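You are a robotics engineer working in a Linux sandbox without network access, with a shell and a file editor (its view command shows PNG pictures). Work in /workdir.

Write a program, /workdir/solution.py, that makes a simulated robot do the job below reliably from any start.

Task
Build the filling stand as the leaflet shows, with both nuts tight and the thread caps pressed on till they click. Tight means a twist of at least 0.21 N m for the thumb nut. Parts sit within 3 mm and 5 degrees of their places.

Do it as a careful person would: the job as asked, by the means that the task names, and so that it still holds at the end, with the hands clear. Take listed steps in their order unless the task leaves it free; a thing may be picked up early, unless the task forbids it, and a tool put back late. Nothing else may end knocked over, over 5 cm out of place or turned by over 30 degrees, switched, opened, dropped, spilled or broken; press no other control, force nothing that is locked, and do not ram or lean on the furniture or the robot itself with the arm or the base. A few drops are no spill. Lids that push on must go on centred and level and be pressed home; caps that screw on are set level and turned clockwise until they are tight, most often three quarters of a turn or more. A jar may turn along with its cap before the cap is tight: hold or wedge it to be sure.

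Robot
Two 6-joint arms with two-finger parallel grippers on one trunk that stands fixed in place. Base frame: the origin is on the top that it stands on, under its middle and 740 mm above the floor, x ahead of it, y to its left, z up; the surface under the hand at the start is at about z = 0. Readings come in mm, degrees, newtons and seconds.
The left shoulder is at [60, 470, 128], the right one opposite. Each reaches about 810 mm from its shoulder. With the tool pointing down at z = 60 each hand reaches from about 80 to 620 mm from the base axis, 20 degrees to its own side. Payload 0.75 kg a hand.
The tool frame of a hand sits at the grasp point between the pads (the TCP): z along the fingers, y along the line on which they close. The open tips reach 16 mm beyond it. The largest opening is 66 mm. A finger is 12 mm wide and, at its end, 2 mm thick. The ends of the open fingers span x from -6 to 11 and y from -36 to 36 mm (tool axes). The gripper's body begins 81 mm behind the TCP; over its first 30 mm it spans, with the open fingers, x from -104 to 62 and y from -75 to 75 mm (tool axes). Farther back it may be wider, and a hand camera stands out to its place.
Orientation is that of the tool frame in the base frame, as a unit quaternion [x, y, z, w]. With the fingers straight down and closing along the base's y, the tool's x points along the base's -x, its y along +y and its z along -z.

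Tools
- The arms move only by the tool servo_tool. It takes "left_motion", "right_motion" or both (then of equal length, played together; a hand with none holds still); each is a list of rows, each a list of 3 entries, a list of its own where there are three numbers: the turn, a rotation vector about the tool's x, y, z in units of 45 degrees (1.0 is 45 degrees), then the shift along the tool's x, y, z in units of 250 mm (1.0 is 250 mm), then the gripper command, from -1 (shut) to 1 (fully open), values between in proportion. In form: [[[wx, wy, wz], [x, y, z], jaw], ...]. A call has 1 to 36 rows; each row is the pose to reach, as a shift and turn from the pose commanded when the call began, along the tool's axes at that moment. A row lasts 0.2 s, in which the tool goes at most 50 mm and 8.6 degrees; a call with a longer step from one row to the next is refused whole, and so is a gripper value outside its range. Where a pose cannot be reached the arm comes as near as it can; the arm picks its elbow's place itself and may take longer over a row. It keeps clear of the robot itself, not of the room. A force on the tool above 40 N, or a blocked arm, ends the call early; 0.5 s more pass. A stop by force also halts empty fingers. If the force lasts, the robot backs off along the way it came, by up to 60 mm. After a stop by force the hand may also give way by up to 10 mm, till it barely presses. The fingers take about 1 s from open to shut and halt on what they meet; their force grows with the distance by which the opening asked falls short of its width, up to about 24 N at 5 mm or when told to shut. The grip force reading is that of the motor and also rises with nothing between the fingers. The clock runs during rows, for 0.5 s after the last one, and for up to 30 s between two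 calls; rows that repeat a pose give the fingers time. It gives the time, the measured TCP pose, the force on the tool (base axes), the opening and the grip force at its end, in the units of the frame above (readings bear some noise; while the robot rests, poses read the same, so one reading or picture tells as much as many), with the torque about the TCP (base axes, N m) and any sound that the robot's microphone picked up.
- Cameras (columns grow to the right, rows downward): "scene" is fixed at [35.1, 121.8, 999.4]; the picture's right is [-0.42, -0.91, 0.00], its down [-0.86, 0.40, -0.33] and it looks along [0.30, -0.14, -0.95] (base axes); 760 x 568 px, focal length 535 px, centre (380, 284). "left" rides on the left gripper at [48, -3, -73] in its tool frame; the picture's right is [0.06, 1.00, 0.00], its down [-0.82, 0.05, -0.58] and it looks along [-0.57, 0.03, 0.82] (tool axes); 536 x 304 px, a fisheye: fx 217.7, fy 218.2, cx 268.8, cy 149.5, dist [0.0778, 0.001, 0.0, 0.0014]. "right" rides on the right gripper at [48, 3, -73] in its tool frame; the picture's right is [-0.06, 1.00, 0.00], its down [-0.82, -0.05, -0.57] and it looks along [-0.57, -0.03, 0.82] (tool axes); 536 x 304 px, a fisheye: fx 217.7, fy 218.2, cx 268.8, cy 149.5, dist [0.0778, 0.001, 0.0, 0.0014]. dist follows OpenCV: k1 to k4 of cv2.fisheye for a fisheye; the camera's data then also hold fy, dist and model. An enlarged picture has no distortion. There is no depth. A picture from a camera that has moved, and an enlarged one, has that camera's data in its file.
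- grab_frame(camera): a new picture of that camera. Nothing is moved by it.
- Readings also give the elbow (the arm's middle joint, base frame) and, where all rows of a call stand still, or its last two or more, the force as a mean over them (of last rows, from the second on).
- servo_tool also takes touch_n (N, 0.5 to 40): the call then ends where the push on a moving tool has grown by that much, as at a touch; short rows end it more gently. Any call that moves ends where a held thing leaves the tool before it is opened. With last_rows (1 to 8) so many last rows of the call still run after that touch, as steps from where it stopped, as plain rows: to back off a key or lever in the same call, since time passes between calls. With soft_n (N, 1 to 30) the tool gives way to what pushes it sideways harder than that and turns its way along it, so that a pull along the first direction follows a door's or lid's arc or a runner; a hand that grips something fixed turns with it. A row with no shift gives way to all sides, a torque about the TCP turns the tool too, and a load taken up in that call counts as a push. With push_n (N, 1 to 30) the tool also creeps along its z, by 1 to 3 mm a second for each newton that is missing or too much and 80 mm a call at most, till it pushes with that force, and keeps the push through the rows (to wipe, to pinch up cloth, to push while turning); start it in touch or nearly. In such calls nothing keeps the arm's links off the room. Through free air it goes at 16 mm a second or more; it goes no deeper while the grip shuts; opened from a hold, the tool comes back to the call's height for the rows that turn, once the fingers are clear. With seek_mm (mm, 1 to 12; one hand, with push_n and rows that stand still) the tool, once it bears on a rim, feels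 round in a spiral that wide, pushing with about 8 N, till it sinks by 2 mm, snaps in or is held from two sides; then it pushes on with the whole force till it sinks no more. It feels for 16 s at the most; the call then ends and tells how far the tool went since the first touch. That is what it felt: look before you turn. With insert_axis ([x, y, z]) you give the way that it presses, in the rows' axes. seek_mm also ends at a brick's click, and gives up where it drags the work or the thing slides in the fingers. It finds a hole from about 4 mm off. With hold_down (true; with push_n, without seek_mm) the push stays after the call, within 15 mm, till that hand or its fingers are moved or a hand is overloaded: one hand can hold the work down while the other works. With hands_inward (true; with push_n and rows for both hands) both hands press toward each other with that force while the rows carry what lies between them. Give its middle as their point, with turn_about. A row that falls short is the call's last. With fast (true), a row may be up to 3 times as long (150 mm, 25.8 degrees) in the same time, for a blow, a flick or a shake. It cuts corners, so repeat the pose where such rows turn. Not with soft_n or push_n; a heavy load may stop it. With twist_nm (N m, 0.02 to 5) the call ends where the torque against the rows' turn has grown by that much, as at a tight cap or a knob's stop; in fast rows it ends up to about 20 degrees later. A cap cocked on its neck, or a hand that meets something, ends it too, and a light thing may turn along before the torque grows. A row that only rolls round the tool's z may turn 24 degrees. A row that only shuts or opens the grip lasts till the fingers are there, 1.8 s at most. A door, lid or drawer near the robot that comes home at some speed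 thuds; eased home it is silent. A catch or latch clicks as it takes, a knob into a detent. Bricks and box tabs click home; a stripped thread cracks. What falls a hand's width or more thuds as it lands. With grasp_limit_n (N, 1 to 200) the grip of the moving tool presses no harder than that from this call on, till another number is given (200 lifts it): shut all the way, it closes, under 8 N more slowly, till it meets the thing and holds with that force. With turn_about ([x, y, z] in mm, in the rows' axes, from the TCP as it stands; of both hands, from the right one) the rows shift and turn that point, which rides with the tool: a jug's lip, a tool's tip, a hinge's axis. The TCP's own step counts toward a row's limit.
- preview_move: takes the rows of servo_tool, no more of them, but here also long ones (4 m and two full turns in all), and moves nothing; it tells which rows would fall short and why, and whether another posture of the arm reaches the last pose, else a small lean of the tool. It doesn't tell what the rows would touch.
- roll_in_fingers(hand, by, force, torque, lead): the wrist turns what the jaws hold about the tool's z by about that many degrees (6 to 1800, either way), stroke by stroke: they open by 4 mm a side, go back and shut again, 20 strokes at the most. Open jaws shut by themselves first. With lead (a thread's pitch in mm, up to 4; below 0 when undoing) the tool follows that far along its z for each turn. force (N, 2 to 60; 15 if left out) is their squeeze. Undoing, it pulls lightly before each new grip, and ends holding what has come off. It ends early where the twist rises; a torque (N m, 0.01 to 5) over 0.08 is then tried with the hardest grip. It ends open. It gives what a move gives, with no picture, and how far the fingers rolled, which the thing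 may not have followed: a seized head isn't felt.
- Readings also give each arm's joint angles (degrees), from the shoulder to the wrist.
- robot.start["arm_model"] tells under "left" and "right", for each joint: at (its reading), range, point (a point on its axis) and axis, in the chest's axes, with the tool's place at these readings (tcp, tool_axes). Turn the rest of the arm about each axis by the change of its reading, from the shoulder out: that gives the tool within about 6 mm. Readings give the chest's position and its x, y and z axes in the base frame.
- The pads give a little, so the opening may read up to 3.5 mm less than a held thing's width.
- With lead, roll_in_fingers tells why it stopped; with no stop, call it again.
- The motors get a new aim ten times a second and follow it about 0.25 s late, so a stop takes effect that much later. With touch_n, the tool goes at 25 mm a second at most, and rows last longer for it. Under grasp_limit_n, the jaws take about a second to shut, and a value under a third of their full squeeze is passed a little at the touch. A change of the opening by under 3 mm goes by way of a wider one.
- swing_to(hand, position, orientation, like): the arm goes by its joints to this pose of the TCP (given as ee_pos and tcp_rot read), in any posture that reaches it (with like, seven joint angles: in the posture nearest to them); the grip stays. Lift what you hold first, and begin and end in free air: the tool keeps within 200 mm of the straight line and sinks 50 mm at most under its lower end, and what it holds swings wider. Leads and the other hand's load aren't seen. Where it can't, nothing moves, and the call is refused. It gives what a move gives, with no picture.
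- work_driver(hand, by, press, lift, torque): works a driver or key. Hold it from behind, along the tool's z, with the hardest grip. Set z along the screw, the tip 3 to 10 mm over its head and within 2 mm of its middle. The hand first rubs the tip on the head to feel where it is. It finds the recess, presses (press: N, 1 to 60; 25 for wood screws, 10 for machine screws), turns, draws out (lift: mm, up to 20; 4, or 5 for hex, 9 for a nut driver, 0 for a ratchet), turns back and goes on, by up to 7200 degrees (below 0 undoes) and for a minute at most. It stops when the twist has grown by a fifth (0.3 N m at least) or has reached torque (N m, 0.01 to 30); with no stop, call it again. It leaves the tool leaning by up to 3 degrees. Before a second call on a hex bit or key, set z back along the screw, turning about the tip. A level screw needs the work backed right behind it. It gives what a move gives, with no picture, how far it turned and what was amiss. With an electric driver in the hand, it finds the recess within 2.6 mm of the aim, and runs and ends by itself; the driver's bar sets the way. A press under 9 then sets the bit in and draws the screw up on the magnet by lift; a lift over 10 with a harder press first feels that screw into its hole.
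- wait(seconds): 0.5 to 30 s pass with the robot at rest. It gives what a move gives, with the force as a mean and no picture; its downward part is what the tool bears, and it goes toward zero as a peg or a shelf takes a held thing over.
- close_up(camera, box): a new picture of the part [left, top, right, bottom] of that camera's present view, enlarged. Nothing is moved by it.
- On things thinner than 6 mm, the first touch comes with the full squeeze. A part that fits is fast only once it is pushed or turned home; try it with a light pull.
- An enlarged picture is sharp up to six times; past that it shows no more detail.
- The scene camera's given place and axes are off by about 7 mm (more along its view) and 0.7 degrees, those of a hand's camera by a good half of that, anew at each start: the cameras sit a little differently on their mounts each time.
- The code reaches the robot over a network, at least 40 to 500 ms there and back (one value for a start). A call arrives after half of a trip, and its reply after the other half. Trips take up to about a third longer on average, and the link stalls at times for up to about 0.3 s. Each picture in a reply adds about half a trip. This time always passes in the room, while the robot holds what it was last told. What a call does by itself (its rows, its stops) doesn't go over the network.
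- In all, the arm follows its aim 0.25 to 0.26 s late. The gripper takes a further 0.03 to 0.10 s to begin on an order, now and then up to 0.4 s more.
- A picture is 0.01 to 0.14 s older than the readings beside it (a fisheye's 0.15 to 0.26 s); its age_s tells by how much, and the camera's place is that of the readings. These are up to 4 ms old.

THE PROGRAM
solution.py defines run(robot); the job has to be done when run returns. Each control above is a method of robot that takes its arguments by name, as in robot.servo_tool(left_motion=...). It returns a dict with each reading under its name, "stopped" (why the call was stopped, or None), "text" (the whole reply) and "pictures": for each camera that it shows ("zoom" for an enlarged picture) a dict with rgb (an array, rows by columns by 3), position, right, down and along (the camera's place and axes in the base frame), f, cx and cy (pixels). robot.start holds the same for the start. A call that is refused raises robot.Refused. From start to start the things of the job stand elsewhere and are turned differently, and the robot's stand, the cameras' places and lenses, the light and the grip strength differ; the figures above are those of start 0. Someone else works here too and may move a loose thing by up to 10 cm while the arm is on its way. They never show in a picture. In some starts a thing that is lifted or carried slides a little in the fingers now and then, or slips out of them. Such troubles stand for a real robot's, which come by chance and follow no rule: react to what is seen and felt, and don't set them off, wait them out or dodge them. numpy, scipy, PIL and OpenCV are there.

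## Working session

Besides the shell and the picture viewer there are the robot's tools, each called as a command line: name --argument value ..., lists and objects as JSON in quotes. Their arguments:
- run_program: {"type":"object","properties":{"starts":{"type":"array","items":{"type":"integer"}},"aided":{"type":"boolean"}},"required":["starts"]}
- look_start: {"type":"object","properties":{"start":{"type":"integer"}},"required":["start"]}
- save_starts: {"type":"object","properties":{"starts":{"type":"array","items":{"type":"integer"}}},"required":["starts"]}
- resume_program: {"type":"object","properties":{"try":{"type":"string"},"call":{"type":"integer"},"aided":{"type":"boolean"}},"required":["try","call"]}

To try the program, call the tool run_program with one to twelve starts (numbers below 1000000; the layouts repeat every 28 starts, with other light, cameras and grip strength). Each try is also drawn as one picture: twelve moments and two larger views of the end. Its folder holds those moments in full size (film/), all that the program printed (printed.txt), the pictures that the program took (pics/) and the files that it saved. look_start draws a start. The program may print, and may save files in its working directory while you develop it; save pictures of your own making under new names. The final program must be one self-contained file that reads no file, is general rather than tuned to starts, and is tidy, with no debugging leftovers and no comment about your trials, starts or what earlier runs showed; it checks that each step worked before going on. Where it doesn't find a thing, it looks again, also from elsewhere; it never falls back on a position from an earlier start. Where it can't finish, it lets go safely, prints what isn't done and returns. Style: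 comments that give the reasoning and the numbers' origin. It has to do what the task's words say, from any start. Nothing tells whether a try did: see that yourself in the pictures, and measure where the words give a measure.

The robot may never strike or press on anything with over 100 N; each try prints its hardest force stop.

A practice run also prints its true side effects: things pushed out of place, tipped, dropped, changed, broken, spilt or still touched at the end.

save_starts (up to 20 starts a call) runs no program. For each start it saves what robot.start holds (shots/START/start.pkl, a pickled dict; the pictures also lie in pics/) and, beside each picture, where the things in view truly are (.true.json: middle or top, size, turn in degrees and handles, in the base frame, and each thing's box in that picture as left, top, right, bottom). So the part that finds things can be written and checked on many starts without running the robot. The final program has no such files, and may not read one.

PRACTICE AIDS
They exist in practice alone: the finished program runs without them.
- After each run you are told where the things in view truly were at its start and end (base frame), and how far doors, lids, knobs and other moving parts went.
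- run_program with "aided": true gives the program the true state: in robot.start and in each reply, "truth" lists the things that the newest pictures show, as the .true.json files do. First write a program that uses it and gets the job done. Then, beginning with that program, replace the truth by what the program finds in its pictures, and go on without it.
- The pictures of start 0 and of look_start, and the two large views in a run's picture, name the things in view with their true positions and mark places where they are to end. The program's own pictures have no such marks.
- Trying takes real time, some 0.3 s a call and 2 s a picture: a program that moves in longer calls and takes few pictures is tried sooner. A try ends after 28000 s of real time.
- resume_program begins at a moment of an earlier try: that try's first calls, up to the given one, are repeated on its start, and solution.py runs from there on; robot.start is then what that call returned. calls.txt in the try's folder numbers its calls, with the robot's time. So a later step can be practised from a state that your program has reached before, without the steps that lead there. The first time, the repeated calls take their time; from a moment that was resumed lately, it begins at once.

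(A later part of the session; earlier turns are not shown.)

```bash
cd /workdir; ls; wc -l src/*.py exp/*.py; cat build.sh; cat exp/trace.py exp/dog.py
```

```text
__pycache__
build.sh
exp
mont.py
pics
runs
shots
solution.py
src
start0
tmp
    82 src/a_geometry.py
   165 src/b_arm.py
   153 src/c_shapes.py
    70 src/d_view.py
   281 src/e_world.py
   243 src/f_find.py
   238 src/g_plan.py
   248 src/h_hands.py
   195 src/i_job.py
    84 exp/core0.py
    44 exp/dog.py
    27 exp/e1.py
    32 exp/e2.py
    36 exp/e3.py
    48 exp/e4.py
    19 exp/e5.py
    65 exp/e6.py
    61 exp/off.py
    82 exp/trace.py
    70 exp/vis0.py
  2243 total
#!/bin/bash
# ./build.sh LIMIT [extra files]: dev build; ./build.sh final: the plain program
cd /workdir
if [ "$1" = final ]; then cat src/*.py > solution.py; else L=$1; shift; (cat src/*.py "$@"; echo "DOG_LIMIT=$L"; cat exp/dog.py) > solution.py; fi
python3 -m py_compile solution.py && wc -l solution.py


# ---- development only: traces and saved states ----
import os as _os, pickle as _pk, time as _tm, sys as _sys, traceback as _tb, marshal as _ms, types as _ty
np.set_printoptions(precision=2, suppress=True, linewidth=200)
_LOG = open('trace.txt', 'w')
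def LOG(*a):
    print('%4d' % COUNT[0], *a, file=_LOG, flush=True)
def overlay(W, v, parts, tag):
    im = cv2.cvtColor(np.uint8(np.clip(cv2.cvtColor(v.lab, cv2.COLOR_Lab2RGB), 0, 1) * 255), cv2.COLOR_RGB2BGR)
    for i, (p, e) in enumerate(zip(parts, W.edges(v, parts, W.x))):
        for u in v.project(carry(W.where(p), e[:, :3])):
            cv2.circle(im, tuple(np.round(u * 8).astype(int).tolist()), 5, (255, 0, 255) if i == 0 else (0, 255, 255), -1, cv2.LINE_AA, 3)
    cv2.imwrite('ov_%04d_%s.jpg' % (COUNT[0], tag), im)
def tw(T):
    t = to_twist(T); return np.r_[t[:3], t[3:] / DEG]
def wrap(cls, name):
    def deco(g):
        f = getattr(cls, name); setattr(cls, name, lambda s, *a, **k: g(f, s, *a, **k))
    return deco
@wrap(World, 'refit')
def _(f, s, view, parts, suspects, least):
    before = [s.on_holder(p) for p in parts[:2]]; r = f(s, view, parts, suspects, least)
    LOG('   fit', parts[0].kind, 'held' if isinstance(parts[0].holder, Arm) else 'seated' if parts[0].holder else 'loose', 'hand' if view.arm else 'scene',
        ' '.join('%s%.0f' % (p.kind[0], 100 * x) for p, x in zip(parts, r) if x == x), 'moved', *[tw(inv(b) @ s.on_holder(p)).round(1) for b, p in zip(before, parts) if p is parts[0] or norm((b - s.on_holder(p))[:3, 3]) > 1])
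    overlay(s, view, parts, parts[0].kind + ('' if view.arm else '_scene'))
    return r
@wrap(Hands, 'settle')
def _(f, s, arm, point, target, *a, **k):
    n = COUNT[0]; m = lambda: carry(s.world.tool(arm), point[None])[0] - target
    b = m(); f(s, arm, point, target, *a, **k); LOG('   settle', b.round(1), '->', m().round(1), COUNT[0] - n)
@wrap(Hands, 'sink')
def _(f, s, arm, point, height, *a):
    n = COUNT[0]; m = lambda: carry(s.world.tool(arm), point[None])[0] - height * Z
    b = m(); r = f(s, arm, point, height, *a); P = s.plan
    LOG('   sink %.1f -> %.1f' % (b[2], r), 'rel', (inv(seat_pose(s.world, P.seat)) @ s.world.where(P.part))[:3, 3].round(1), COUNT[0] - n); return r
@wrap(Arm, 'read')
def _(f, s, reply):
    f(s, reply)
    if reply is not s.robot.start and (reply.get('stopped') or reply.get('heard')): LOG('   !!', reply.get('stopped'), reply.get('heard'), 'w', s.width)
@wrap(Arm, 'grip')
def _(f, s, w, **k):
    r = f(s, w, **k)
    if not w: LOG('   grip', s.width)
    return r
@wrap(Hands, 'pick')
def _(f, s, P):
    g = HANDLING[P.part.kind].grips[P.grip]
    LOG('PICK', P.part.kind, s.world.where(P.part)[:3, 3].round(), P.arm.side, 'cost %.1f lean %.0f' % (P.cost, between(-g[:3, 2], Z) / DEG), 'to', seat_pose(s.world, P.seat)[:3, 3].round()); return f(s, P)
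@wrap(Hands, 'place')
def _(f, s, P):
    s.plan = P; f(s, P); LOG('PLACED', P.part.kind, 'seated', P.part.seated, 'sure', P.part.sure, 'fast', P.part.fast, tw(inv(P.seat.T) @ s.world.on_holder(P.part)).round(1))
@wrap(Job, 'survey')
def _(f, s):
    t = _tm.process_time(); old = {p: s.world.where(p) for p in s.world.placed()}; f(s); new = s.world.placed()
    LOG('SURVEY', len(new), 'missing', [p.kind for p in s.world.parts if p not in new], 'cpu %.0f' % (_tm.process_time() - t), np.round(np.array(s.hues or 0) / DEG),
        [(p.kind, tw(s.world.where(p)).round().tolist()) for p in new if old and (p not in old or norm((old[p] - s.world.where(p))[:3, 3]) > 4)])
class _P(_pk.Pickler):
    def persistent_id(s, o):
        if o is _JOB[0].robot: return 'robot'
        if isinstance(o, Shape): return 'shape ' + [k for k, v in SHAPES.items() if v is o][0]
        if isinstance(o, type) and o.__name__ in ('Arm', 'World', 'Part', 'Hands', 'Job', 'View', 'Errors', 'Seat', 'Plan', 'Clutter'): return 'class ' + o.__name__
    def reducer_override(s, o):
        if type(o).__name__ in ('Errors', 'Seat', 'Plan'): return type(o), tuple(o)
        if type(o).__name__ in ('Arm', 'World', 'Part', 'Hands', 'Job', 'View', 'Clutter'): return object.__new__, (type(o),), o.__dict__
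        return NotImplemented
def load_job(path, robot):
    class U(_pk.Unpickler):
        def persistent_load(s, i):
            return robot if i == 'robot' else SHAPES[i[6:]] if i.startswith('shape') else globals()[i[6:]]
    return U(open(path, 'rb')).load()
_JOB = [None]
@wrap(Job, 'advance')
def _(f, s, kind):
    _JOB[0] = s; _os.makedirs('states', exist_ok=True); whole = s.hands.whole; whole.lab = whole.field = None
    try:
        with open('states/%04d_%s.pkl' % (COUNT[0], kind), 'wb') as o: _P(o).dump(s)
    except Exception as e: LOG('no dump', repr(e))
    try:
        return f(s, kind)
    except Trouble as e:
        LOG('TROUBLE', e); raise


# ---- development only: bounds the real time of a try and logs every call ----
import signal as _signal, time as _time, pickle as _pickle
class _Late(BaseException):
    pass
def _slim(r):
    r = dict(r)
    r['pictures'] = {k: {a: b for a, b in v.items() if a != 'rgb'} for k, v in (r.get('pictures') or {}).items()}
    return r
class _Guard:
    def __init__(self, robot, limit):
        self.__dict__.update(inner=robot, end=_time.time() + limit, start=robot.start, Refused=robot.Refused, out=open('calls.pkl', 'wb'))
        _pickle.dump(('start', {}, _slim(robot.start), _time.time()), self.out)
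    def __getattr__(self, name):
        f = getattr(self.inner, name)
        def call(**k):
            if _time.time() > self.end:
                raise _Late('real-time limit of the development build')
            _signal.alarm(600)
            COUNT[0] += 1
            try:
                r = f(**k)
            except self.Refused as e:
                _pickle.dump((name, k, str(e), _time.time()), self.out); self.out.flush()
                raise
            _pickle.dump((name, k, _slim(r), _time.time()), self.out); self.out.flush()
            return r
        return call
COUNT = [0]
_run = run
def run(robot):
    def late(*a):
        raise _Late('no progress for 600 s')
    _signal.signal(_signal.SIGALRM, late)
    _signal.alarm(600)
    t0 = _time.time()
    try:
        _run(_Guard(robot, DOG_LIMIT))
    except _Late as e:
        print('WATCHDOG', e)
    finally:
        _signal.alarm(0)
        print('real %.0f s, cpu %.0f s, %d calls' % (_time.time() - t0, _time.process_time(), COUNT[0]))
```

```bash
cd /workdir; cat src/a_geometry.py src/b_arm.py
```

```text
"""Builds the filling stand: tray, bottles, spacers, rail, nuts, caps, funnels, strainers, lids.

The arms' readings are off by millimetres and degrees, the fits have half a millimetre of play.
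So one Kalman filter holds the errors of arms and cameras together with the poses of all parts,
and is fed by fitting the parts' edges to pictures. Every step is planned against that model,
aimed from a last close picture, and checked before the next begins. Units: mm, radians, N.
"""
import collections
import contextlib
import functools
import itertools

import cv2
import numpy as np
from scipy import ndimage
from scipy.spatial import ConvexHull
from scipy.spatial.transform import Rotation

DEG = np.pi / 180
X, Y, Z = np.eye(3)
norm = np.linalg.norm


class Trouble(Exception):
    """A step did not work out; the text tells what was seen or felt."""


# ------------------------------------------------------------------------------------ geometry

def turn(axis, angle):
    """Rotation matrices about axis 0, 1 or 2, for an array of angles."""
    angle = np.asarray(angle, float)
    R = np.zeros(angle.shape + (3, 3))
    i, j = (axis + 1) % 3, (axis + 2) % 3
    R[..., axis, axis] = 1
    R[..., i, i] = R[..., j, j] = np.cos(angle)
    R[..., j, i] = np.sin(angle)
    R[..., i, j] = -R[..., j, i]
    return R


def pose(p=(0, 0, 0), R=np.eye(3)):
    p = np.asarray(p, float)
    T = np.zeros(np.broadcast_shapes(p.shape[:-1], R.shape[:-2]) + (4, 4))
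    T[..., :3, :3], T[..., :3, 3], T[..., 3, 3] = R, p, 1
    return T


def inv(T):
    R = np.swapaxes(T[..., :3, :3], -1, -2)
    return pose(-(R @ T[..., :3, 3:])[..., 0], R)


def carry(T, points):
    return points @ np.swapaxes(T[..., :3, :3], -1, -2) + T[..., None, :3, 3]


def raised(T, dz):
    return pose(np.multiply.outer(dz, Z)) @ T


def from_twist(v):
    """The pose of six numbers: a shift and a rotation vector."""
    return pose(v[..., :3], Rotation.from_rotvec(v[..., 3:]).as_matrix())


def to_twist(T):
    return np.concatenate([T[..., :3, 3], Rotation.from_matrix(T[..., :3, :3]).as_rotvec()], -1)


def unit(v):
    return v / (norm(v, axis=-1, keepdims=True) + 1e-12)


def between(a, b):
    """The angle between two directions."""
    return np.arccos(np.clip(np.sum(unit(a) * unit(b), -1), -1, 1))


def pointing_down(heading, lean=0.0, roll=0.0):
    """Tool axes: the camera looks toward the heading, and the fingers lean that way."""
    return turn(2, heading) @ turn(1, -np.asarray(lean)) @ turn(0, roll) @ np.diag([-1.0, 1, -1])


# ---------------------------------------------------------------------------------------- arms

# Link lengths and joint ranges, from robot.start["arm_model"]. The ranges are cut by a few
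# degrees, and the elbow's so that it never straightens (at 11 degrees), where it can't steer.
UPPER_ARM, FOREARM, HAND = np.array([59.55, 0, 300]), 300.0, 199.7
LOWEST = np.array([-170, -95, 22, -170, -100, -170]) * DEG
HIGHEST = np.array([170, 66, 172, 170, 122, 170]) * DEG
WIDEST = 66.0
# How far each joint trails its aim (degrees, measured): by friction against the way it moves, by
# more friction per 400 mm of the hand's lever, and by sag per such lever. Arm.learn refines them.
TRAIL = np.array([[0.17, 0, 0], [0.25, 0.75, 1.15], [0.35, 0.2, 0.45], [0.2, 0, 1.3], [0.24, 0, 1.3], [0.22, 0, 0]]) * DEG
# A joint at rest sticks. A pulse of one row moves it by 2/3 of what it has beyond so many times its friction.
BREAKAWAY, PULSE_GAIN = np.array([1.8, 1.45, 1.5, 1.65, 1.75, 1.6]), 0.67


class Arm:
    """One arm, in joint angles as they are read; World knows how these differ from the truth."""

    def __init__(self, robot, side):
        self.robot, self.side = robot, side
        self.out = 1 if side == "left" else -1
        self.shoulder = np.array([60.0, 470 * self.out, 128])
        self.load, self.held = None, 0.0            # the part in the fingers, and its width there
        self.trail, self.trail_doubt = TRAIL.copy(), np.tile(np.diag([0.05, 0.07, 0.1]) ** 2 * DEG ** 2, (6, 1, 1))
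        self.breakaway = np.c_[BREAKAWAY, BREAKAWAY]
        self.read(robot.start)
        self.opening, self.aim = self.width, None

    def chain(self, q):
        """Elbow, wrist, the forearm's axes and the tool's pose."""
        swivel = turn(2, q[..., 0])
        elbow = self.shoulder + swivel @ turn(1, q[..., 1]) @ UPPER_ARM
        fore = swivel @ turn(1, q[..., 1] + q[..., 2])
        wrist = elbow + FOREARM * fore[..., 2]
        R = fore @ turn(2, q[..., 3]) @ turn(1, q[..., 4]) @ turn(2, q[..., 5])
        return elbow, wrist, fore, pose(wrist + HAND * R[..., 2], R)

    def tool(self, q):
        return self.chain(q)[3]

    def jacobian(self, q, point=np.zeros(3)):
        """Per joint (rows), how a point of the tool shifts and how the tool turns."""
        elbow, wrist, fore, T = self.chain(q)
        pitch = (fore @ turn(2, q[..., 3]))[..., 1]
        axes = np.stack([Z + 0 * elbow, fore[..., 1], fore[..., 1], fore[..., 2], pitch, T[..., :3, 2]], -2)
        pivots = np.stack([self.shoulder + 0 * elbow] * 2 + [elbow] + [wrist] * 3, -2)
        return np.concatenate([np.cross(axes, carry(T, point[None]) - pivots), axes], -1)

    def lever(self, q):
        """The lever of the hand's weight (100 mm behind the TCP) at each joint, in 400 mm."""
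        return self.jacobian(q, -100 * Z)[..., 2] / 400

    def solve(self, T):
        """Joint angles for tool poses, with the elbow up and the wrist bent down; NaN out of reach."""
        d = T[..., :3, 3] - HAND * T[..., :3, 2] - self.shoulder
        out, up = np.hypot(d[..., 0], d[..., 1]), d[..., 2]
        upper, crank = norm(UPPER_ARM), np.arctan2(UPPER_ARM[0], UPPER_ARM[2])
        cosine = (out ** 2 + up ** 2 - upper ** 2 - FOREARM ** 2) / (2 * upper * FOREARM)
        fold = np.arccos(np.where(abs(cosine) < 1, cosine, np.nan))
        rise = np.arctan2(out, up) - np.arctan2(FOREARM * np.sin(fold), upper + FOREARM * cosine)
        swivel = np.arctan2(d[..., 1], d[..., 0])
        M = turn(1, -rise - fold) @ turn(2, -swivel) @ T[..., :3, :3]
        return np.stack([swivel, rise - crank, fold + crank, np.arctan2(M[..., 1, 2], M[..., 0, 2]),
                         np.arccos(np.clip(M[..., 2, 2], -1, 1)), np.arctan2(M[..., 2, 1], -M[..., 2, 0])], -1)

    def read(self, reply):
        """Takes in a reply. Angles come rounded to 0.1 degree, nearly a millimetre at the
        tool, so they are blended with the TCP's pose, which comes to 0.1 mm."""
        get = lambda name: np.array(reply[f"{self.side}_{name}"], float)
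        q = np.delete(get("joint angles"), 2) * DEG
        q[[0, 3, 5]] *= -self.out
        T, J = self.tool(q), self.jacobian(q)
        spin = Rotation.from_quat(get("tcp_rot")) * Rotation.from_matrix(T[:3, :3].T)
        miss = np.r_[get("ee_pos") - T[:3, 3], spin.as_rotvec()]
        weighted = J / np.repeat([0.08, 0.08 * DEG], 3) ** 2
        self.q = q + np.linalg.solve(weighted @ J.T + np.eye(6) / (0.05 * DEG) ** 2, weighted @ miss)
        self.width = float(get("gripper_width"))
        self.twist = get("wrist_torque") @ T[:3, 2]         # N m, clockwise about the fingers
        self.heard = reply.get("heard")

    def resting_aim(self, q):
        """The aim under which the joints stay at q with no urge to either side."""
        return q + self.trail[:, 2] * self.lever(q)

    def friction(self, q):
        return self.trail[:, 0] + self.trail[:, 1] * abs(self.lever(q))

    def regain_aim(self):
        """Rows count from the last aim, which no reading tells and which a stop or a push
        changes. A swing to where the tool already is makes it known again."""
        self.aim = self.resting_aim(self.q)
        T, like = self.tool(self.aim), self.aim / DEG
        like[[0, 3, 5]] *= -self.out
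        with contextlib.suppress(self.robot.Refused):
            self.read(self.robot.swing_to(hand=self.side, position=T[:3, 3].tolist(), like=np.insert(like, 2, 0).tolist(),
                                          orientation=Rotation.from_matrix(T[:3, :3]).as_quat().tolist()))

    def send(self, aims, **options):
        """Plays a list of joint aims, one a row; returns why it was stopped, or None."""
        for first in range(0, len(aims), 36):
            part = np.array(aims[first:first + 36])
            steps = to_twist(inv(self.tool(self.aim)) @ self.tool(part))
            jaw = float(np.clip(2 * self.opening / WIDEST - 1, -1, 1))
            rows = [[(s[3:] / (45 * DEG)).tolist(), (s[:3] / 250).tolist(), jaw] for s in steps]
            try:
                reply = self.robot.servo_tool(**{self.side + "_motion": rows}, **options)
            except self.robot.Refused as refusal:
                self.regain_aim()
                return f"refused: {refusal}"
            self.aim = part[-1]
            self.read(reply)
            if reply["stopped"] or "push_n" in options:
                self.regain_aim()
                self.heard = reply.get("heard") or self.heard
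                return reply["stopped"]
        return None

    def follow(self, path, step=36.0, **options):
        """Moves through joint waypoints at so many mm a row (a degree counts as 6 mm, which
        keeps a row under its 8.6 degrees). Each joint's aim leads by what the joint will trail."""
        path = np.vstack([self.q, path])
        fine = np.vstack([np.linspace(a, b, 12, endpoint=False) for a, b in zip(path, path[1:])] + [path[-1]])
        T = self.tool(fine)
        moves = to_twist(inv(T[:-1]) @ T[1:])
        lengths = np.maximum(norm(moves[:, :3], axis=1), 6 / DEG * np.maximum(
            norm(moves[:, 3:], axis=1), abs(np.diff(fine, axis=0)).max(1)))
        way = np.r_[0, np.cumsum(lengths + 1e-9)]
        pace = np.ones(int(np.ceil(way[-1] / step)) + 2)
        pace[[0, -1]] = 0.35                     # easing in and out spares the grip a jerk
        marks = np.cumsum(pace) / pace.sum() * way[-1]
        q = np.stack([np.interp(marks, way, joint) for joint in fine.T], -1)
        heading = np.clip(np.gradient(np.vstack([self.q, q]), axis=0)[1:] * len(q) / (0.3 * DEG), -1, 1)
        aims = self.resting_aim(q) + self.friction(q) * heading
        stopped = self.send([*aims, aims[-1], self.resting_aim(q[-1])], **options)
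        if not stopped and not options:
            self.learn(aims[-1], heading[-1], abs(path[-1] - path[-2]) > 1.5 * DEG)
        return stopped

    def nudge(self, change, free=True):
        """Small joint steps, by a pulse. What it takes to break loose differs with the joint,
        the way and the load, so in free air that is corrected by how far the joint went."""
        before, way = self.q, np.sign(change) * (abs(change) > 0.03 * DEG)
        index, friction = (np.arange(6), np.int_(way > 0)), self.friction(before)
        pulse = self.resting_aim(before) + way * self.breakaway[index] * friction + change / PULSE_GAIN
        stopped = self.send(np.where(way, [pulse, self.resting_aim(before + change)], self.aim))
        if free:
            short = way * (before + change - self.q) / friction + 0.2 * abs(way) * (way * (self.q - before) < 0.04 * DEG)
            self.breakaway[index] = np.clip(self.breakaway[index] + 0.6 * short, 0.6 * BREAKAWAY, 1.6 * BREAKAWAY)
        return stopped

    def grip(self, opening, **options):
        self.opening = opening
        return self.send([self.aim], **options)

    def learn(self, aim, heading, moved):
        """Recursive least squares on how far each joint that moved has stayed behind."""
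        for j, (way, lever) in enumerate(zip(heading, self.lever(self.q))):
            terms, P = np.array([way, way * abs(lever), lever]), self.trail_doubt[j]
            surprise = aim[j] - self.q[j] - terms @ self.trail[j]
            if moved[j] and abs(surprise) < 1.0 * DEG:
                gain = P @ terms / (terms @ P @ terms + (0.25 * DEG) ** 2)
                self.trail[j] += gain * surprise
                P -= np.outer(gain, terms @ P)
```

```bash
cd /workdir; cat src/c_shapes.py src/d_view.py
```

```text
# -------------------------------------------------------------------------------------- shapes

class Solid:
    """A convex body as planes. Slanted planes that only touch it are added, so that the
    largest height over the planes is close to the true distance at corners too."""

    def __init__(self, points):
        self.points = np.array(points, float)
        slanted = unit(np.array([v for v in itertools.product((-1.0, 0, 1), repeat=3) if any(v)]))
        normals = np.unique(np.vstack([ConvexHull(self.points).equations[:, :3], slanted]).round(3), axis=0)
        self.normals, self.offsets = normals, (self.points @ normals.T).max(0)
        self.middle = (self.points.min(0) + self.points.max(0)) / 2
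        self.radius = norm(self.points - self.middle, axis=1).max()

    def distance(self, points):
        return (points @ self.normals.T - self.offsets).max(-1)

    def hides(self, points, eye, grown):
        """Whether the line of sight from each point to the eye passes through it."""
        here = points @ self.normals.T - self.offsets - grown
        there = self.normals @ eye - self.offsets - grown
        crossing = here / (here - there + 1e-9)
        enters, leaves = np.where(here > 0, crossing, 0).max(1), np.where(there > 0, crossing, 1).min(1)
        return (enters < leaves) & ~((here > 0) & (there > 0)).any(1)


def block(xs, ys, zs):
    return Solid(list(itertools.product(xs, ys, zs)))


def circle(r, z, x=0.0, count=16):
    a = (np.arange(count) + 0.5) * 2 * np.pi / count
    return np.c_[x + r * np.cos(a), r * np.sin(a), z + 0 * a]


def segment(a, b, spacing=4.0):
    """Edge samples are rows of a point and the piece of edge that it stands for."""
    a, b = np.array(a, float), np.array(b, float)
    count = max(3, int(norm(b - a) / spacing))
    return np.c_[a + np.outer(np.arange(count) + 0.5, b - a) / count, np.tile((b - a) / count, (count, 1))]


class Shape:
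    """A part in its own axes (z up, origin under its middle): edges to see, solids to avoid.
    rings: (r, z, x); cones: (r0, z0, r1, z1, x), with outlines; boxes: three (from, to);
    behind: boxes that show no edges; mouth: the radius of an opening in its top."""

    def __init__(self, rings=(), cones=(), boxes=(), behind=(), clear=False, mouth=0):
        self.cones, self.boxes, self.clear, self.mouth = cones, boxes, clear, mouth
        self.solids = [block(*box) for box in (*boxes, *behind)]
        self.solids += [Solid(np.vstack([circle(r0, z0, *x), circle(r1, z1, *x)])) for r0, z0, r1, z1, *x in cones]
        edges = []
        for r, z, *x in rings:
            points = circle(r, z, *x, count=max(24, int(2 * r)))
            edges.append(np.c_[points, (np.roll(points, -1, 0) - np.roll(points, 1, 0)) / 2])
        for box in boxes:
            corners = np.array(list(itertools.product(*box)), float)
            edges += [segment(a, b, 6) for a, b in itertools.combinations(corners, 2) if (a != b).sum() == 1]
        self.edges = edges
        points = np.vstack([solid.points for solid in self.solids])
        self.height, self.reach = points[:, 2].max(), norm(points[:, :2], axis=1).max()
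        self.widest = max(cones, key=lambda cone: cone[0] + cone[2], default=(0, 0, 0, 0))[:4]
        self.heart = Z * (self.widest[1] + self.widest[3]) / 2
        # Points all over the surface stand in for the part while it is carried.
        self.skin = np.vstack([e[::2, :3] for e in edges[len(rings):]] + [
            circle(r0 + t * (r1 - r0), z0 + t * (z1 - z0), *x, count=10)
            for r0, z0, r1, z1, *x in cones for t in np.linspace(0, 1, 2 + int((z1 - z0) / 30))])

    def outlines(self, eye):
        """The two lines along which each cone turns away from the eye."""
        found = []
        for r0, z0, r1, z1, *x in self.cones:
            axis = X * sum(x)
            away = eye - axis
            cosine = (r0 + (r1 - r0) * (eye[2] - z0) / (z1 - z0)) / (norm(away[:2]) + 1e-9)
            lines = []
            for side in (1, -1) if abs(cosine) < 0.95 else ():
                out = turn(2, np.arctan2(away[1], away[0]) + side * np.arccos(cosine)) @ X
                lines.append(segment(axis + r0 * out + z0 * Z, axis + r1 * out + z1 * Z, 3))
            found.append(np.vstack(lines) if lines else np.zeros((0, 6)))
        return found

    def seen_from(self, eye):
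        edges = np.vstack(self.edges + self.outlines(eye))
        for solid in () if self.clear else self.solids:
            edges = edges[~solid.hides(edges[:, :3], eye, -0.1)]
        return edges


# Sizes of the parts, measured in enlarged pictures from many sides.
POSTS, PINS, POCKETS = (-128.0, 128.0), (-104.0, 104.0), (-68.0, 0.0, 68.0)
PLATE, PIN_TOP, SHOULDER, STUD_TOP = 14.0, 38.0, 133.5, 221.3
SHAPES = {
    "leaflet": Shape(boxes=[((-210, 210), (0, 3), (0, 320))], behind=[((-205, 205), (3, 170), (0, 300))]),
    "base": Shape(
        rings=[(r, z, x) for x in POSTS for r, z in ((8, PLATE), (8, SHOULDER), (3.5, STUD_TOP))],
        cones=[(r, z0, r, z1, x) for x in POSTS for r, z0, z1 in ((8, PLATE, SHOULDER), (4, SHOULDER, STUD_TOP))]
        + [(3, PLATE, 3, PIN_TOP - 4, x) for x in PINS],
        boxes=[((-150, 150), (-45, 45), (0, PLATE))]),
    "tray": Shape(rings=[(25.4, 22, x) for x in POCKETS] + [(3.5, 22, x) for x in PINS],
                  boxes=[((-113, 113), (-29.5, 29.5), (0, 22))]),
    "rail": Shape(rings=[(12.1, 8, x) for x in POCKETS] + [(4.5, 8, x) for x in POSTS],
                  boxes=[((-145, 145), (-20, 20), (0, 8))]),
    "bottle": Shape(rings=[(24, 1), (15.7, 135), (13, 154)], clear=True,
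                    cones=[(24.5, 0, 24.5, 116), (24.5, 116, 15.7, 135), (13, 135, 13, 154)]),
    "spacer": Shape(rings=[(9, 0), (9, 50), (4.75, 50)], cones=[(9, 0, 9, 50)]),
    "nut": Shape(rings=[(13.9, 6), (13.9, 16), (4.5, 16)], cones=[(8, 0, 8, 6), (13.9, 6, 13.9, 16)]),
    "cap": Shape(rings=[(8, 0), (8, 12)], cones=[(8, 0, 8, 12)]),
    "funnel": Shape(rings=[(5, 0), (16.3, 31), (28, 53), (28, 78), (25, 78)],
                    cones=[(5, 0, 6.5, 19), (10.8, 22, 10.8, 31), (16.3, 31, 16.3, 33), (14, 33, 28, 53), (28, 53, 28, 78)],
                    mouth=24.5),
    "strainer": Shape(rings=[(24.3, 0), (24.3, 8.5), (5.6, 18)], cones=[(24.3, 0, 24.3, 8.5), (5.7, 8.5, 5.7, 18)]),
    "lid": Shape(rings=[(29, 6), (29, 9), (7.2, 9), (7.2, 25.5)],
                 cones=[(24, 0, 24, 6), (29, 6, 29, 9), (7.2, 9, 7.2, 25.5)]),
}

# The gripper in tool axes, from side views. A finger is a wedge: its y counts from half the
# opening, and its inner face slants away from the other finger.
FINGER = np.array([[x, y, z] for z, xs, ys in ((16, (-3.5, 9.5), (0, 2)), (-28, (-21, 19), (5, 24)),
                                               (-46, (-29, 25), (7, 28)), (-72, (-21, 19), (7, 28)))
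                   for x in xs for y in ys], float)
FINGERS = {side: Solid(FINGER * [1, side, 1]) for side in (1, -1)}
HAND_SOLIDS = [block((-25, 25), (-75, 75), (-100, -72)), block((-104, 30), (-28, 28), (-135, -88)),
               block((-30, 30), (-32, 32), (-225, -100))]
FOREARM_SOLID = block((-35, 35), (-40, 40), (-30, FOREARM))
UPPER_ARM_SOLID = block((-35, 85), (-50, 50), (0, 330))
# The same as balls (x, y, z, radius), to measure how far the moving arm is from the solids.
FINGER_BALLS = np.array([(x, y, z, r) for z, y, r, xs in (
    (14, 1.5, 2, (-2, 3, 8)), (8, 3, 2.5, (-4, 3, 9)), (0, 5.5, 4, (-6, 2, 9)), (-11, 9, 6, (-9, 10)),
    (-26, 14, 10, (-11, 10)), (-45, 17, 12, (-18, 0, 15)), (-62, 17, 12, (-10, 10))) for x in xs], float)
BODY_BALLS = np.array([(x, y, -85, 17) for x in (-10, 10) for y in (-62, -38, -13, 13, 38, 62)]
                      + [(50, 0, -82, 13), (31, 0, -87, 12), (-86, 9, -113, 25), (-86, -9, -113, 25),
                         (-45, 0, -115, 25), (-10, 0, -120, 36), (0, 0, -160, 38), (0, 0, -200, 42)], float)


def arm_solids(arm, q, width):
    """Poses and solids of an arm, the fingers first."""
    elbow, _, fore, T = arm.chain(q)
    return ([(T @ pose(side * width / 2 * Y), solid) for side, solid in FINGERS.items()]
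            + [(T, solid) for solid in HAND_SOLIDS]
            + [(pose(elbow, fore), FOREARM_SOLID), (pose(arm.shoulder, turn(2, q[0]) @ turn(1, q[1])), UPPER_ARM_SOLID)])


def arm_balls(arm, q, width):
    """Middles and radii of an arm's balls, the fingers first, for an array of postures."""
    elbow, wrist, _, T = arm.chain(q)
    finger = FINGER_BALLS + [0, width / 2, 0, 0]
    hand = np.vstack([finger, finger * [1, -1, 1, 1], BODY_BALLS])
    along = np.linspace(0.15, 1, 6)[:, None]
    forearm = wrist[..., None, :] + along * (elbow - wrist)[..., None, :]
    return np.concatenate([carry(T, hand[:, :3]), forearm], -2), np.r_[hand[:, 3], [42.0] * 6]


# ------------------------------------------------------------------------------------ pictures

def camera_pose(picture):
    axes = np.array([picture["right"], picture["down"], picture["along"]]).T
    return pose(picture["position"], Rotation.from_matrix(axes).as_matrix())


def sample(image, uv):
    """Bilinear look-up of an array of pixel places; zero outside."""
    count = uv.size // 2
    places = np.zeros((count // 512 + 1, 512, 2), np.float32)       # remap takes maps of limited size
    places.reshape(-1, 2)[:count] = uv.reshape(-1, 2)
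    values = cv2.remap(image, places, None, cv2.INTER_LINEAR).reshape((-1,) + image.shape[2:])
    return values[:count].reshape(uv.shape[:-1] + image.shape[2:])


def along_edges(field, u, v):
    """From an edge field: 1 where an edge runs along (u, v), -1 across, 0 on plain or busy ground."""
    return (field[..., 0] * (v * v - u * u) - 2 * field[..., 1] * u * v) / (u * u + v * v + 1e-9)


class View:
    """A picture without distortion. For a hand's camera, q and width are the arm's state."""

    def __init__(self, picture, arm=None, q=None, width=None):
        self.arm, self.q, self.width = arm, q, width
        self.others, self.free, self.bare = [], None, None
        self.given = self.T = camera_pose(picture)
        self.f, self.centre = picture["f"], np.array([picture["cx"], picture["cy"]]) - 0.5
        if "rgb" in picture:
            lab = cv2.cvtColor(np.asarray(picture["rgb"], np.float32) / 255, cv2.COLOR_RGB2Lab)
            self.lab = cv2.GaussianBlur(lab, (0, 0), 0.6)
            self.size = np.array(lab.shape[1::-1])
            # Edges as a field of doubled angles, so that their sign doesn't count. It saturates
            # at a few times the picture's grain: a clear bottle's edge counts like a dark one.
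            gx, gy = cv2.Sobel(self.lab, -1, 1, 0) / 8, cv2.Sobel(self.lab, -1, 0, 1) / 8
            field = np.dstack([(gx * gx - gy * gy).sum(2), 2 * (gx * gy).sum(2)])
            strength = norm(field, axis=2, keepdims=True)
            self.faint = max(0.8, 3 * np.sqrt(np.quantile(strength[::4, ::4], 0.3)))
            self.field = field / (strength + np.float32(self.faint ** 2))

    def pixels(self, points):
        """Where points given in the camera's axes appear."""
        return points[..., :2] * (self.f / np.maximum(points[..., 2:], 1e-3)) + self.centre

    def project(self, points):
        return self.pixels((points - self.T[:3, 3]) @ self.T[:3, :3])

    def inside(self, uv):
        return ((uv > 3) & (uv < self.size - 4)).all(-1)

    def agreement(self, uv, tangents, blur):
        return along_edges(sample(cv2.GaussianBlur(self.field, (0, 0), blur), uv), tangents[..., 0], tangents[..., 1])

    def nearest_edges(self, uv, normals, reach):
        """The way along each normal to the best edge within reach, and how clear that is."""
        steps = np.arange(-int(reach) - 2, int(reach) + 3)
        line = uv[:, None] + steps[:, None] * normals[:, None]
        along = normals[:, None, ::-1] * [1, -1]
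        profile = sum(sample(self.lab, line + k * along) for k in (-1, 0, 1)) / 3
        slope = norm(profile[:, 2:] - profile[:, :-2], axis=2) / 2
        before, peak, after, steps = slope[:, :-2], slope[:, 1:-1], slope[:, 2:], steps[2:-2]
        merit = (peak >= before) * (peak > after) * np.sqrt(peak) * np.exp(-(steps / reach) ** 2)
        best = np.arange(len(uv)), merit.argmax(1)
        before, peak, after = before[best], peak[best], after[best]
        way = steps[best[1]] + np.clip((before - after) / np.minimum(2 * (before - 2 * peak + after), -1e-6), -1, 1)
        clear = along_edges(sample(self.field, uv + way[:, None] * normals), normals[:, 1], -normals[:, 0])
        return way, np.maximum(clear, 0) ** 2 * (merit[best] > 0)
```

```bash
cd /workdir; cat src/e_world.py
```

```text
# --------------------------------------------------------------------------------------- world

def spread(xy, z, tilt, spin=0.0):
    """Standard deviations of a pose's six numbers, from millimetres and degrees."""
    return np.array([xy, xy, z, tilt * DEG, tilt * DEG, spin * DEG])


# An arm's readings are off by a constant in each joint (most at the wrist), by a sag that grows
# with the lever, by a small rest that changes over some 40 degrees of travel, and by where its
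# foot truly stands. The cameras' doubts are those that the robot's description gives.
OFFSET_DOUBT = np.array([0.7, 0.6, 0.6, 2.0, 2.0, 2.4]) * DEG
SAG_DOUBT, DRIFT_DOUBT, DRIFT_LENGTH = np.full(6, 0.3 * DEG), np.full(6, 0.1 * DEG), 40 * DEG
FOOT_DOUBT, MOUNT_DOUBT, SCENE_DOUBT = spread(6, 2, 0.2), spread(2.8, 5, 0.35, 0.35), spread(6, 10, 0.6, 0.6)
Errors = collections.namedtuple("Errors", "offset sag drift foot mount")


class Part:
    """A thing whose pose is a part of the filter's state. It rests on the table (holder None),
    on another part, or in an arm's hand, and T is its pose on that holder (None if lost).
    sure: it was there when last looked for; seated: it is in a seat; fast: tight or clicked."""

    def __init__(self, kind, slots):
        self.kind, self.shape, self.slots = kind, SHAPES[kind], slots
        self.holder = self.T = self.hue = None
        self.sure, self.seated, self.fast = True, False, False


class World:
    """The Kalman filter over the errors of arms and cameras and the poses of all parts."""

    def __init__(self, arms, start):
        self.arms, self.parts, self.dice = arms, [], np.random.default_rng(0)
        self.x, self.P = np.zeros(0), np.zeros((0, 0))
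        self.clutter = None
        self.scene = self.new_slots(SCENE_DOUBT)
        self.errors, self.mounts, self.drifted_at = {}, {}, {}
        for arm in arms:
            self.errors[arm] = Errors(*map(self.new_slots, (OFFSET_DOUBT, SAG_DOUBT, DRIFT_DOUBT, FOOT_DOUBT, MOUNT_DOUBT)))
            self.mounts[arm] = inv(arm.tool(arm.q)) @ camera_pose(start["pictures"][arm.side])
            self.drifted_at[arm] = arm.q

    def new_slots(self, doubt):
        slots = len(self.x) + np.arange(6)
        self.x, self.P = np.pad(self.x, (0, 6)), np.pad(self.P, (0, 6))
        self.P[slots, slots] = doubt ** 2
        return slots

    def add(self, kind):
        self.parts.append(Part(kind, self.new_slots(np.zeros(6))))
        return self.parts[-1]

    def placed(self):
        """The parts whose place is known."""
        known = lambda part: part.T is not None and (not isinstance(part.holder, Part) or known(part.holder))
        return [part for part in self.parts if known(part)]

    def stand(self):
        """The base, and what has been put on it."""
        return [part for part in self.placed() if part.kind == "base" or isinstance(part.holder, Part)]

    def put(self, part, T, doubt, holder=None):
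        """Starts the part's estimate anew, at a pose on its holder."""
        part.T, part.holder = T, holder
        self.x[part.slots] = self.P[part.slots] = self.P[:, part.slots] = 0
        self.P[part.slots, part.slots] = doubt ** 2

    def unsettle(self, part, doubt):
        self.P[part.slots, part.slots] += doubt ** 2

    def true_joints(self, arm, q, x=None):
        x, slots = self.x if x is None else x, self.errors[arm]
        return q + x[..., slots.offset] + x[..., slots.drift] + x[..., slots.sag] * arm.lever(q)

    def foot(self, arm, x=None):
        shift = from_twist((self.x if x is None else x)[..., self.errors[arm].foot])
        return pose(arm.shoulder) @ shift @ pose(-arm.shoulder)

    def tool(self, arm, q=None, x=None):
        """Where the tool truly is when the joints read q."""
        return self.foot(arm, x) @ arm.tool(self.true_joints(arm, arm.q if q is None else q, x))

    def posture(self, arm, T):
        """What the joints must read so that the tool truly is at T; NaN if they can't."""
        q = arm.solve(inv(self.foot(arm)) @ T)
        q = 2 * q - self.true_joints(arm, q)
        return np.where(((q > LOWEST) & (q < HIGHEST)).all(-1, keepdims=True), q, np.nan)

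    def arm_solids(self, arm, x=None):
        foot = self.foot(arm, x)
        return [(foot @ T, solid) for T, solid in arm_solids(arm, self.true_joints(arm, arm.q, x), arm.width)]

    def camera(self, view, x):
        if view.arm is None:
            return view.given @ from_twist(x[..., self.scene])
        return self.tool(view.arm, view.q, x) @ self.mounts[view.arm] @ from_twist(x[..., self.errors[view.arm].mount])

    def on_holder(self, part, x=None):
        return part.T @ from_twist((self.x if x is None else x)[..., part.slots])

    def where(self, part, x=None):
        T = self.on_holder(part, x)
        if isinstance(part.holder, Arm):
            return self.tool(part.holder, None, x) @ T
        return self.where(part.holder, x) @ T if part.holder else T

    def view(self, picture, arm=None):
        if arm is None:
            view = View(picture)
        else:
            # The camera's place is read more finely than the tool's, and at the picture's time.
            q = arm.q
            for _ in range(2):
                T = arm.tool(q)
                miss = to_twist(inv(T) @ camera_pose(picture) @ inv(self.mounts[arm])).reshape(2, 3) @ T[:3, :3].T
                weighted = arm.jacobian(q) * np.repeat([1, 100.0 ** 2], 3)
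                q = q + np.linalg.solve(weighted @ arm.jacobian(q).T + 25 * np.eye(6), weighted @ miss.ravel())
            arm.q = q
            view = View(picture, arm, q, arm.width)
        view.T = self.camera(view, self.x)
        view.others = [solid for other in self.arms if other is not arm for solid in self.arm_solids(other)]
        return view

    def screens(self, view, x=None):
        """The arms as they stood in the picture; of the camera's own arm only the fingers show."""
        if view.arm is None:
            return view.others
        T = self.tool(view.arm, view.q, x)
        return view.others + [(T @ pose(side * view.width / 2 * Y), solid) for side, solid in FINGERS.items()]

    def solids(self, parts, x=None):
        return [(T, solid) for part in parts for T in [self.where(part, x)] for solid in part.shape.solids]

    def from_clutter(self, points):
        return self.clutter.distance(points) if self.clutter else np.full(len(points), np.inf)

    def vacant(self, points):
        """Which points lie in no known part."""
        return np.all([solid.distance(carry(inv(T), points)) > 1 for T, solid in self.solids(self.placed())], 0)

    def visible(self, view, points, x=None, but=()):
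        """Which points (base frame) are in the picture and behind no arm or opaque part."""
        eye, seen = view.T[:3, 3], view.inside(view.project(points))
        rays = unit(points - eye)
        # The arms are grown a little, as their edges must not be taken for those of a part.
        screens = [(T, solid, 1.0, None) for T, solid in self.screens(view, x)]
        screens += [(T, solid, -0.1, p.shape) for p in self.placed() if not p.shape.clear and p not in but for T, solid in self.solids([p], x)]
        for T, solid, grown, shape in screens:
            to = carry(T, solid.middle[None])[0] - eye
            near = np.flatnonzero(seen & (to @ to - (rays @ to) ** 2 < (solid.radius + 2) ** 2))
            if len(near):
                own, own_eye = carry(inv(T), points[near]), carry(inv(T), eye[None])[0]
                seen[near] = ~solid.hides(own, own_eye, grown)
                if shape and shape.mouth:
                    at_top = own + (own_eye - own) * (shape.height - own[:, 2:]) / (own_eye[2] - own[:, 2:])
                    seen[near] |= (np.maximum(norm(at_top[:, :2], axis=1), norm(own[:, :2], axis=1)) < shape.mouth) & (own[:, 2] > shape.widest[1])
        return seen

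    def edges(self, view, parts, x):
        """Each part's edge samples that this view should show."""
        view.T = self.camera(view, x)
        poses = [self.where(part, x) for part in parts]
        edges = [part.shape.seen_from((inv(T) @ view.T)[:3, 3]) for part, T in zip(parts, poses)]
        seen = self.visible(view, np.vstack([carry(T, e[:, :3]) for T, e in zip(poses, edges)]), x)
        return [e[s] for e, s in zip(edges, np.split(seen, np.cumsum([len(e) for e in edges])))]

    def relative(self, view, parts, x):
        back = inv(self.camera(view, x))
        return np.stack([back @ self.where(part, x) for part in parts], -3)

    def linearise(self, view, parts, x):
        """The parts' poses in the camera's axes, and how their twists depend on the state."""
        T = self.relative(view, parts, np.vstack([x, x + 1e-5 * np.eye(len(x))]))
        D = inv(T[0]) @ T[1:] / 1e-5
        H = np.concatenate([D[..., :3, 3], (D[..., [2, 0, 1], [1, 2, 0]] - D[..., [1, 2, 0], [2, 0, 1]]) / 2], -1)
        return T[0], H.reshape(len(x), -1).T

    def drift(self, view):
        slots = self.errors[view.arm].drift
        kept = np.exp(-norm(view.q - self.drifted_at[view.arm]) / DRIFT_LENGTH)
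        self.drifted_at[view.arm] = view.q
        self.x[slots] *= kept
        self.P[slots] *= kept
        self.P[:, slots] *= kept
        self.P[slots, slots] += (1 - kept ** 2) * DRIFT_DOUBT ** 2

    def rough_fit(self, view, parts):
        """Where the state's doubt spans more than a few pixels, the nearest edges are the wrong
        ones. So states are drawn within that doubt and bred on ever sharper edge fields."""
        H = self.linearise(view, parts, self.x)[1]
        scale = np.tile([1, 1, 1, 100, 100, 100], len(parts))[:, None] * H
        sizes, ways = np.linalg.eigh(scale @ self.P @ scale.T)
        modes = (self.P @ scale.T @ ways[:, sizes > 0.01] / np.sqrt(sizes[sizes > 0.01])).T
        edges = self.edges(view, parts, self.x)
        thin = 1 + sum(map(len, edges)) // 220
        edges = [e[::thin] for e in edges]

        def pixels(draws, ahead=0.0):
            T = self.relative(view, parts, self.x + draws @ modes)
            return np.hstack([view.pixels(carry(T[:, i], e[:, :3] + ahead * e[:, 3:])) for i, e in enumerate(edges)])

        best = np.zeros((1, len(modes)))
        uv = pixels(best)
        if uv.shape[1] < 8 or not len(modes):
            return self.x
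        tangents = pixels(best, 1.0) - uv
        weight = np.minimum(norm(tangents, axis=-1), 4)
        doubt = np.median(norm(pixels(self.dice.normal(size=(30, len(modes)))) - uv, axis=-1))
        jitter = 1.3
        while jitter * doubt > 1.6:
            count = 1200 if len(best) == 1 and doubt > 8 else 400
            draws = np.vstack([best, np.resize(best, (count, len(modes))) + jitter * self.dice.normal(size=(count, len(modes)))])
            blur = max(1.0, jitter * doubt / 8)
            merit = (view.agreement(pixels(draws), tangents, blur) * weight).sum(1) / weight.sum()
            merit -= 0.004 * merit.max() * (draws ** 2).sum(1) * min(1, 6 / len(modes))
            best, jitter = draws[np.argsort(-merit)[:25]], jitter * 0.5
        return self.x + best[0] @ modes

    def fit(self, view, parts, least=0.0):
        """Fits the parts' edges to the picture. Gives each part's share of edges that were found
        (NaN if it is out of sight), and keeps the result unless a share is under `least`."""
        if view.arm:
            self.drift(view)
        x = self.rough_fit(view, parts)
        for step, reach in enumerate((5, 4, 3, 2.5, 2, 2)):
            if step % 2 == 0:
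                edges = self.edges(view, parts, x)
                H = self.linearise(view, parts, x)[1]
                PH = self.P @ H.T
            information, pull, shares = np.zeros((len(H), len(H))), np.zeros(len(H)), np.full(len(parts), np.nan)
            for i, (T, e) in enumerate(zip(self.relative(view, parts, x), edges)):
                if len(e) < 8:
                    continue
                rows, way, weight, shares[i] = self.measure(view, T, e, reach)
                own = slice(6 * i, 6 * i + 6)
                information[own, own] = rows.T @ (rows * weight[:, None])
                pull[own] = rows.T @ (weight * (way + rows @ H[own] @ (x - self.x)))
            gain = PH @ np.linalg.inv(np.eye(len(H)) + information @ H @ PH)
            x = self.x + gain @ pull
        if not (shares < least).any():
            self.x, self.P = x, self.P - gain @ information @ PH.T
            self.P = (self.P + self.P.T) / 2
        view.T = self.camera(view, self.x)
        return shares

    def refit(self, view, parts, suspects, least):
        """Like fit, but a suspect (part: doubt) that shows poorly is tried again with that doubt
        added, and taken to have shifted if it then shows clearly better."""
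        x, P = self.x.copy(), self.P.copy()
        shares = self.fit(view, parts, least)
        for part, doubt in suspects.items():
            i, kept = parts.index(part), (self.x, self.P)
            if shares[i] < 0.8:
                self.x, self.P = x.copy(), P.copy()
                self.unsettle(part, doubt)
                wider, others = self.P.copy(), self.fit(view, parts, least)
                if others[i] > max(shares[i] + 0.12, 0.4):
                    shares, P = others, wider
                else:
                    self.x, self.P = kept
        return shares

    @staticmethod
    def measure(view, T, edges, reach):
        """Per edge sample: how a twist of the part moves it across the edge, how far off the
        edge was found, and the weight of that. Then the share of samples that lie on an edge."""
        points = carry(T, edges[:, :3])
        uv = view.pixels(points)
        tangents = view.pixels(points + edges[:, 3:] @ T[:3, :3].T) - uv
        normals = unit(tangents[:, ::-1] * [1, -1])
        zoom = view.f / points[:, 2:]
        across = (np.c_[normals, -(normals * points[:, :2]).sum(1) / points[:, 2]] * zoom) @ T[:3, :3]
        way, clear = view.nearest_edges(uv, normals, reach)
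        # An edge is placed to 0.4 pixels and the model is true to 0.2 mm. Neighbouring samples
        # err alike, so a part counts as 25 independent ones at the most.
        noise = 0.4 ** 2 + (0.2 * zoom[:, 0]) ** 2
        length = np.minimum(norm(tangents, axis=1) / 6, 1)
        weight = length * clear / (1 + way ** 2 / (noise * reach)) ** 2
        share = (length * np.minimum(2 * clear, 1) * (way ** 2 < 5 * noise)).sum() / length.sum()
        return np.c_[across, np.cross(edges[:, :3], across)], way, weight * min(1, 25 / (weight.sum() + 1e-9)) / noise, share
```

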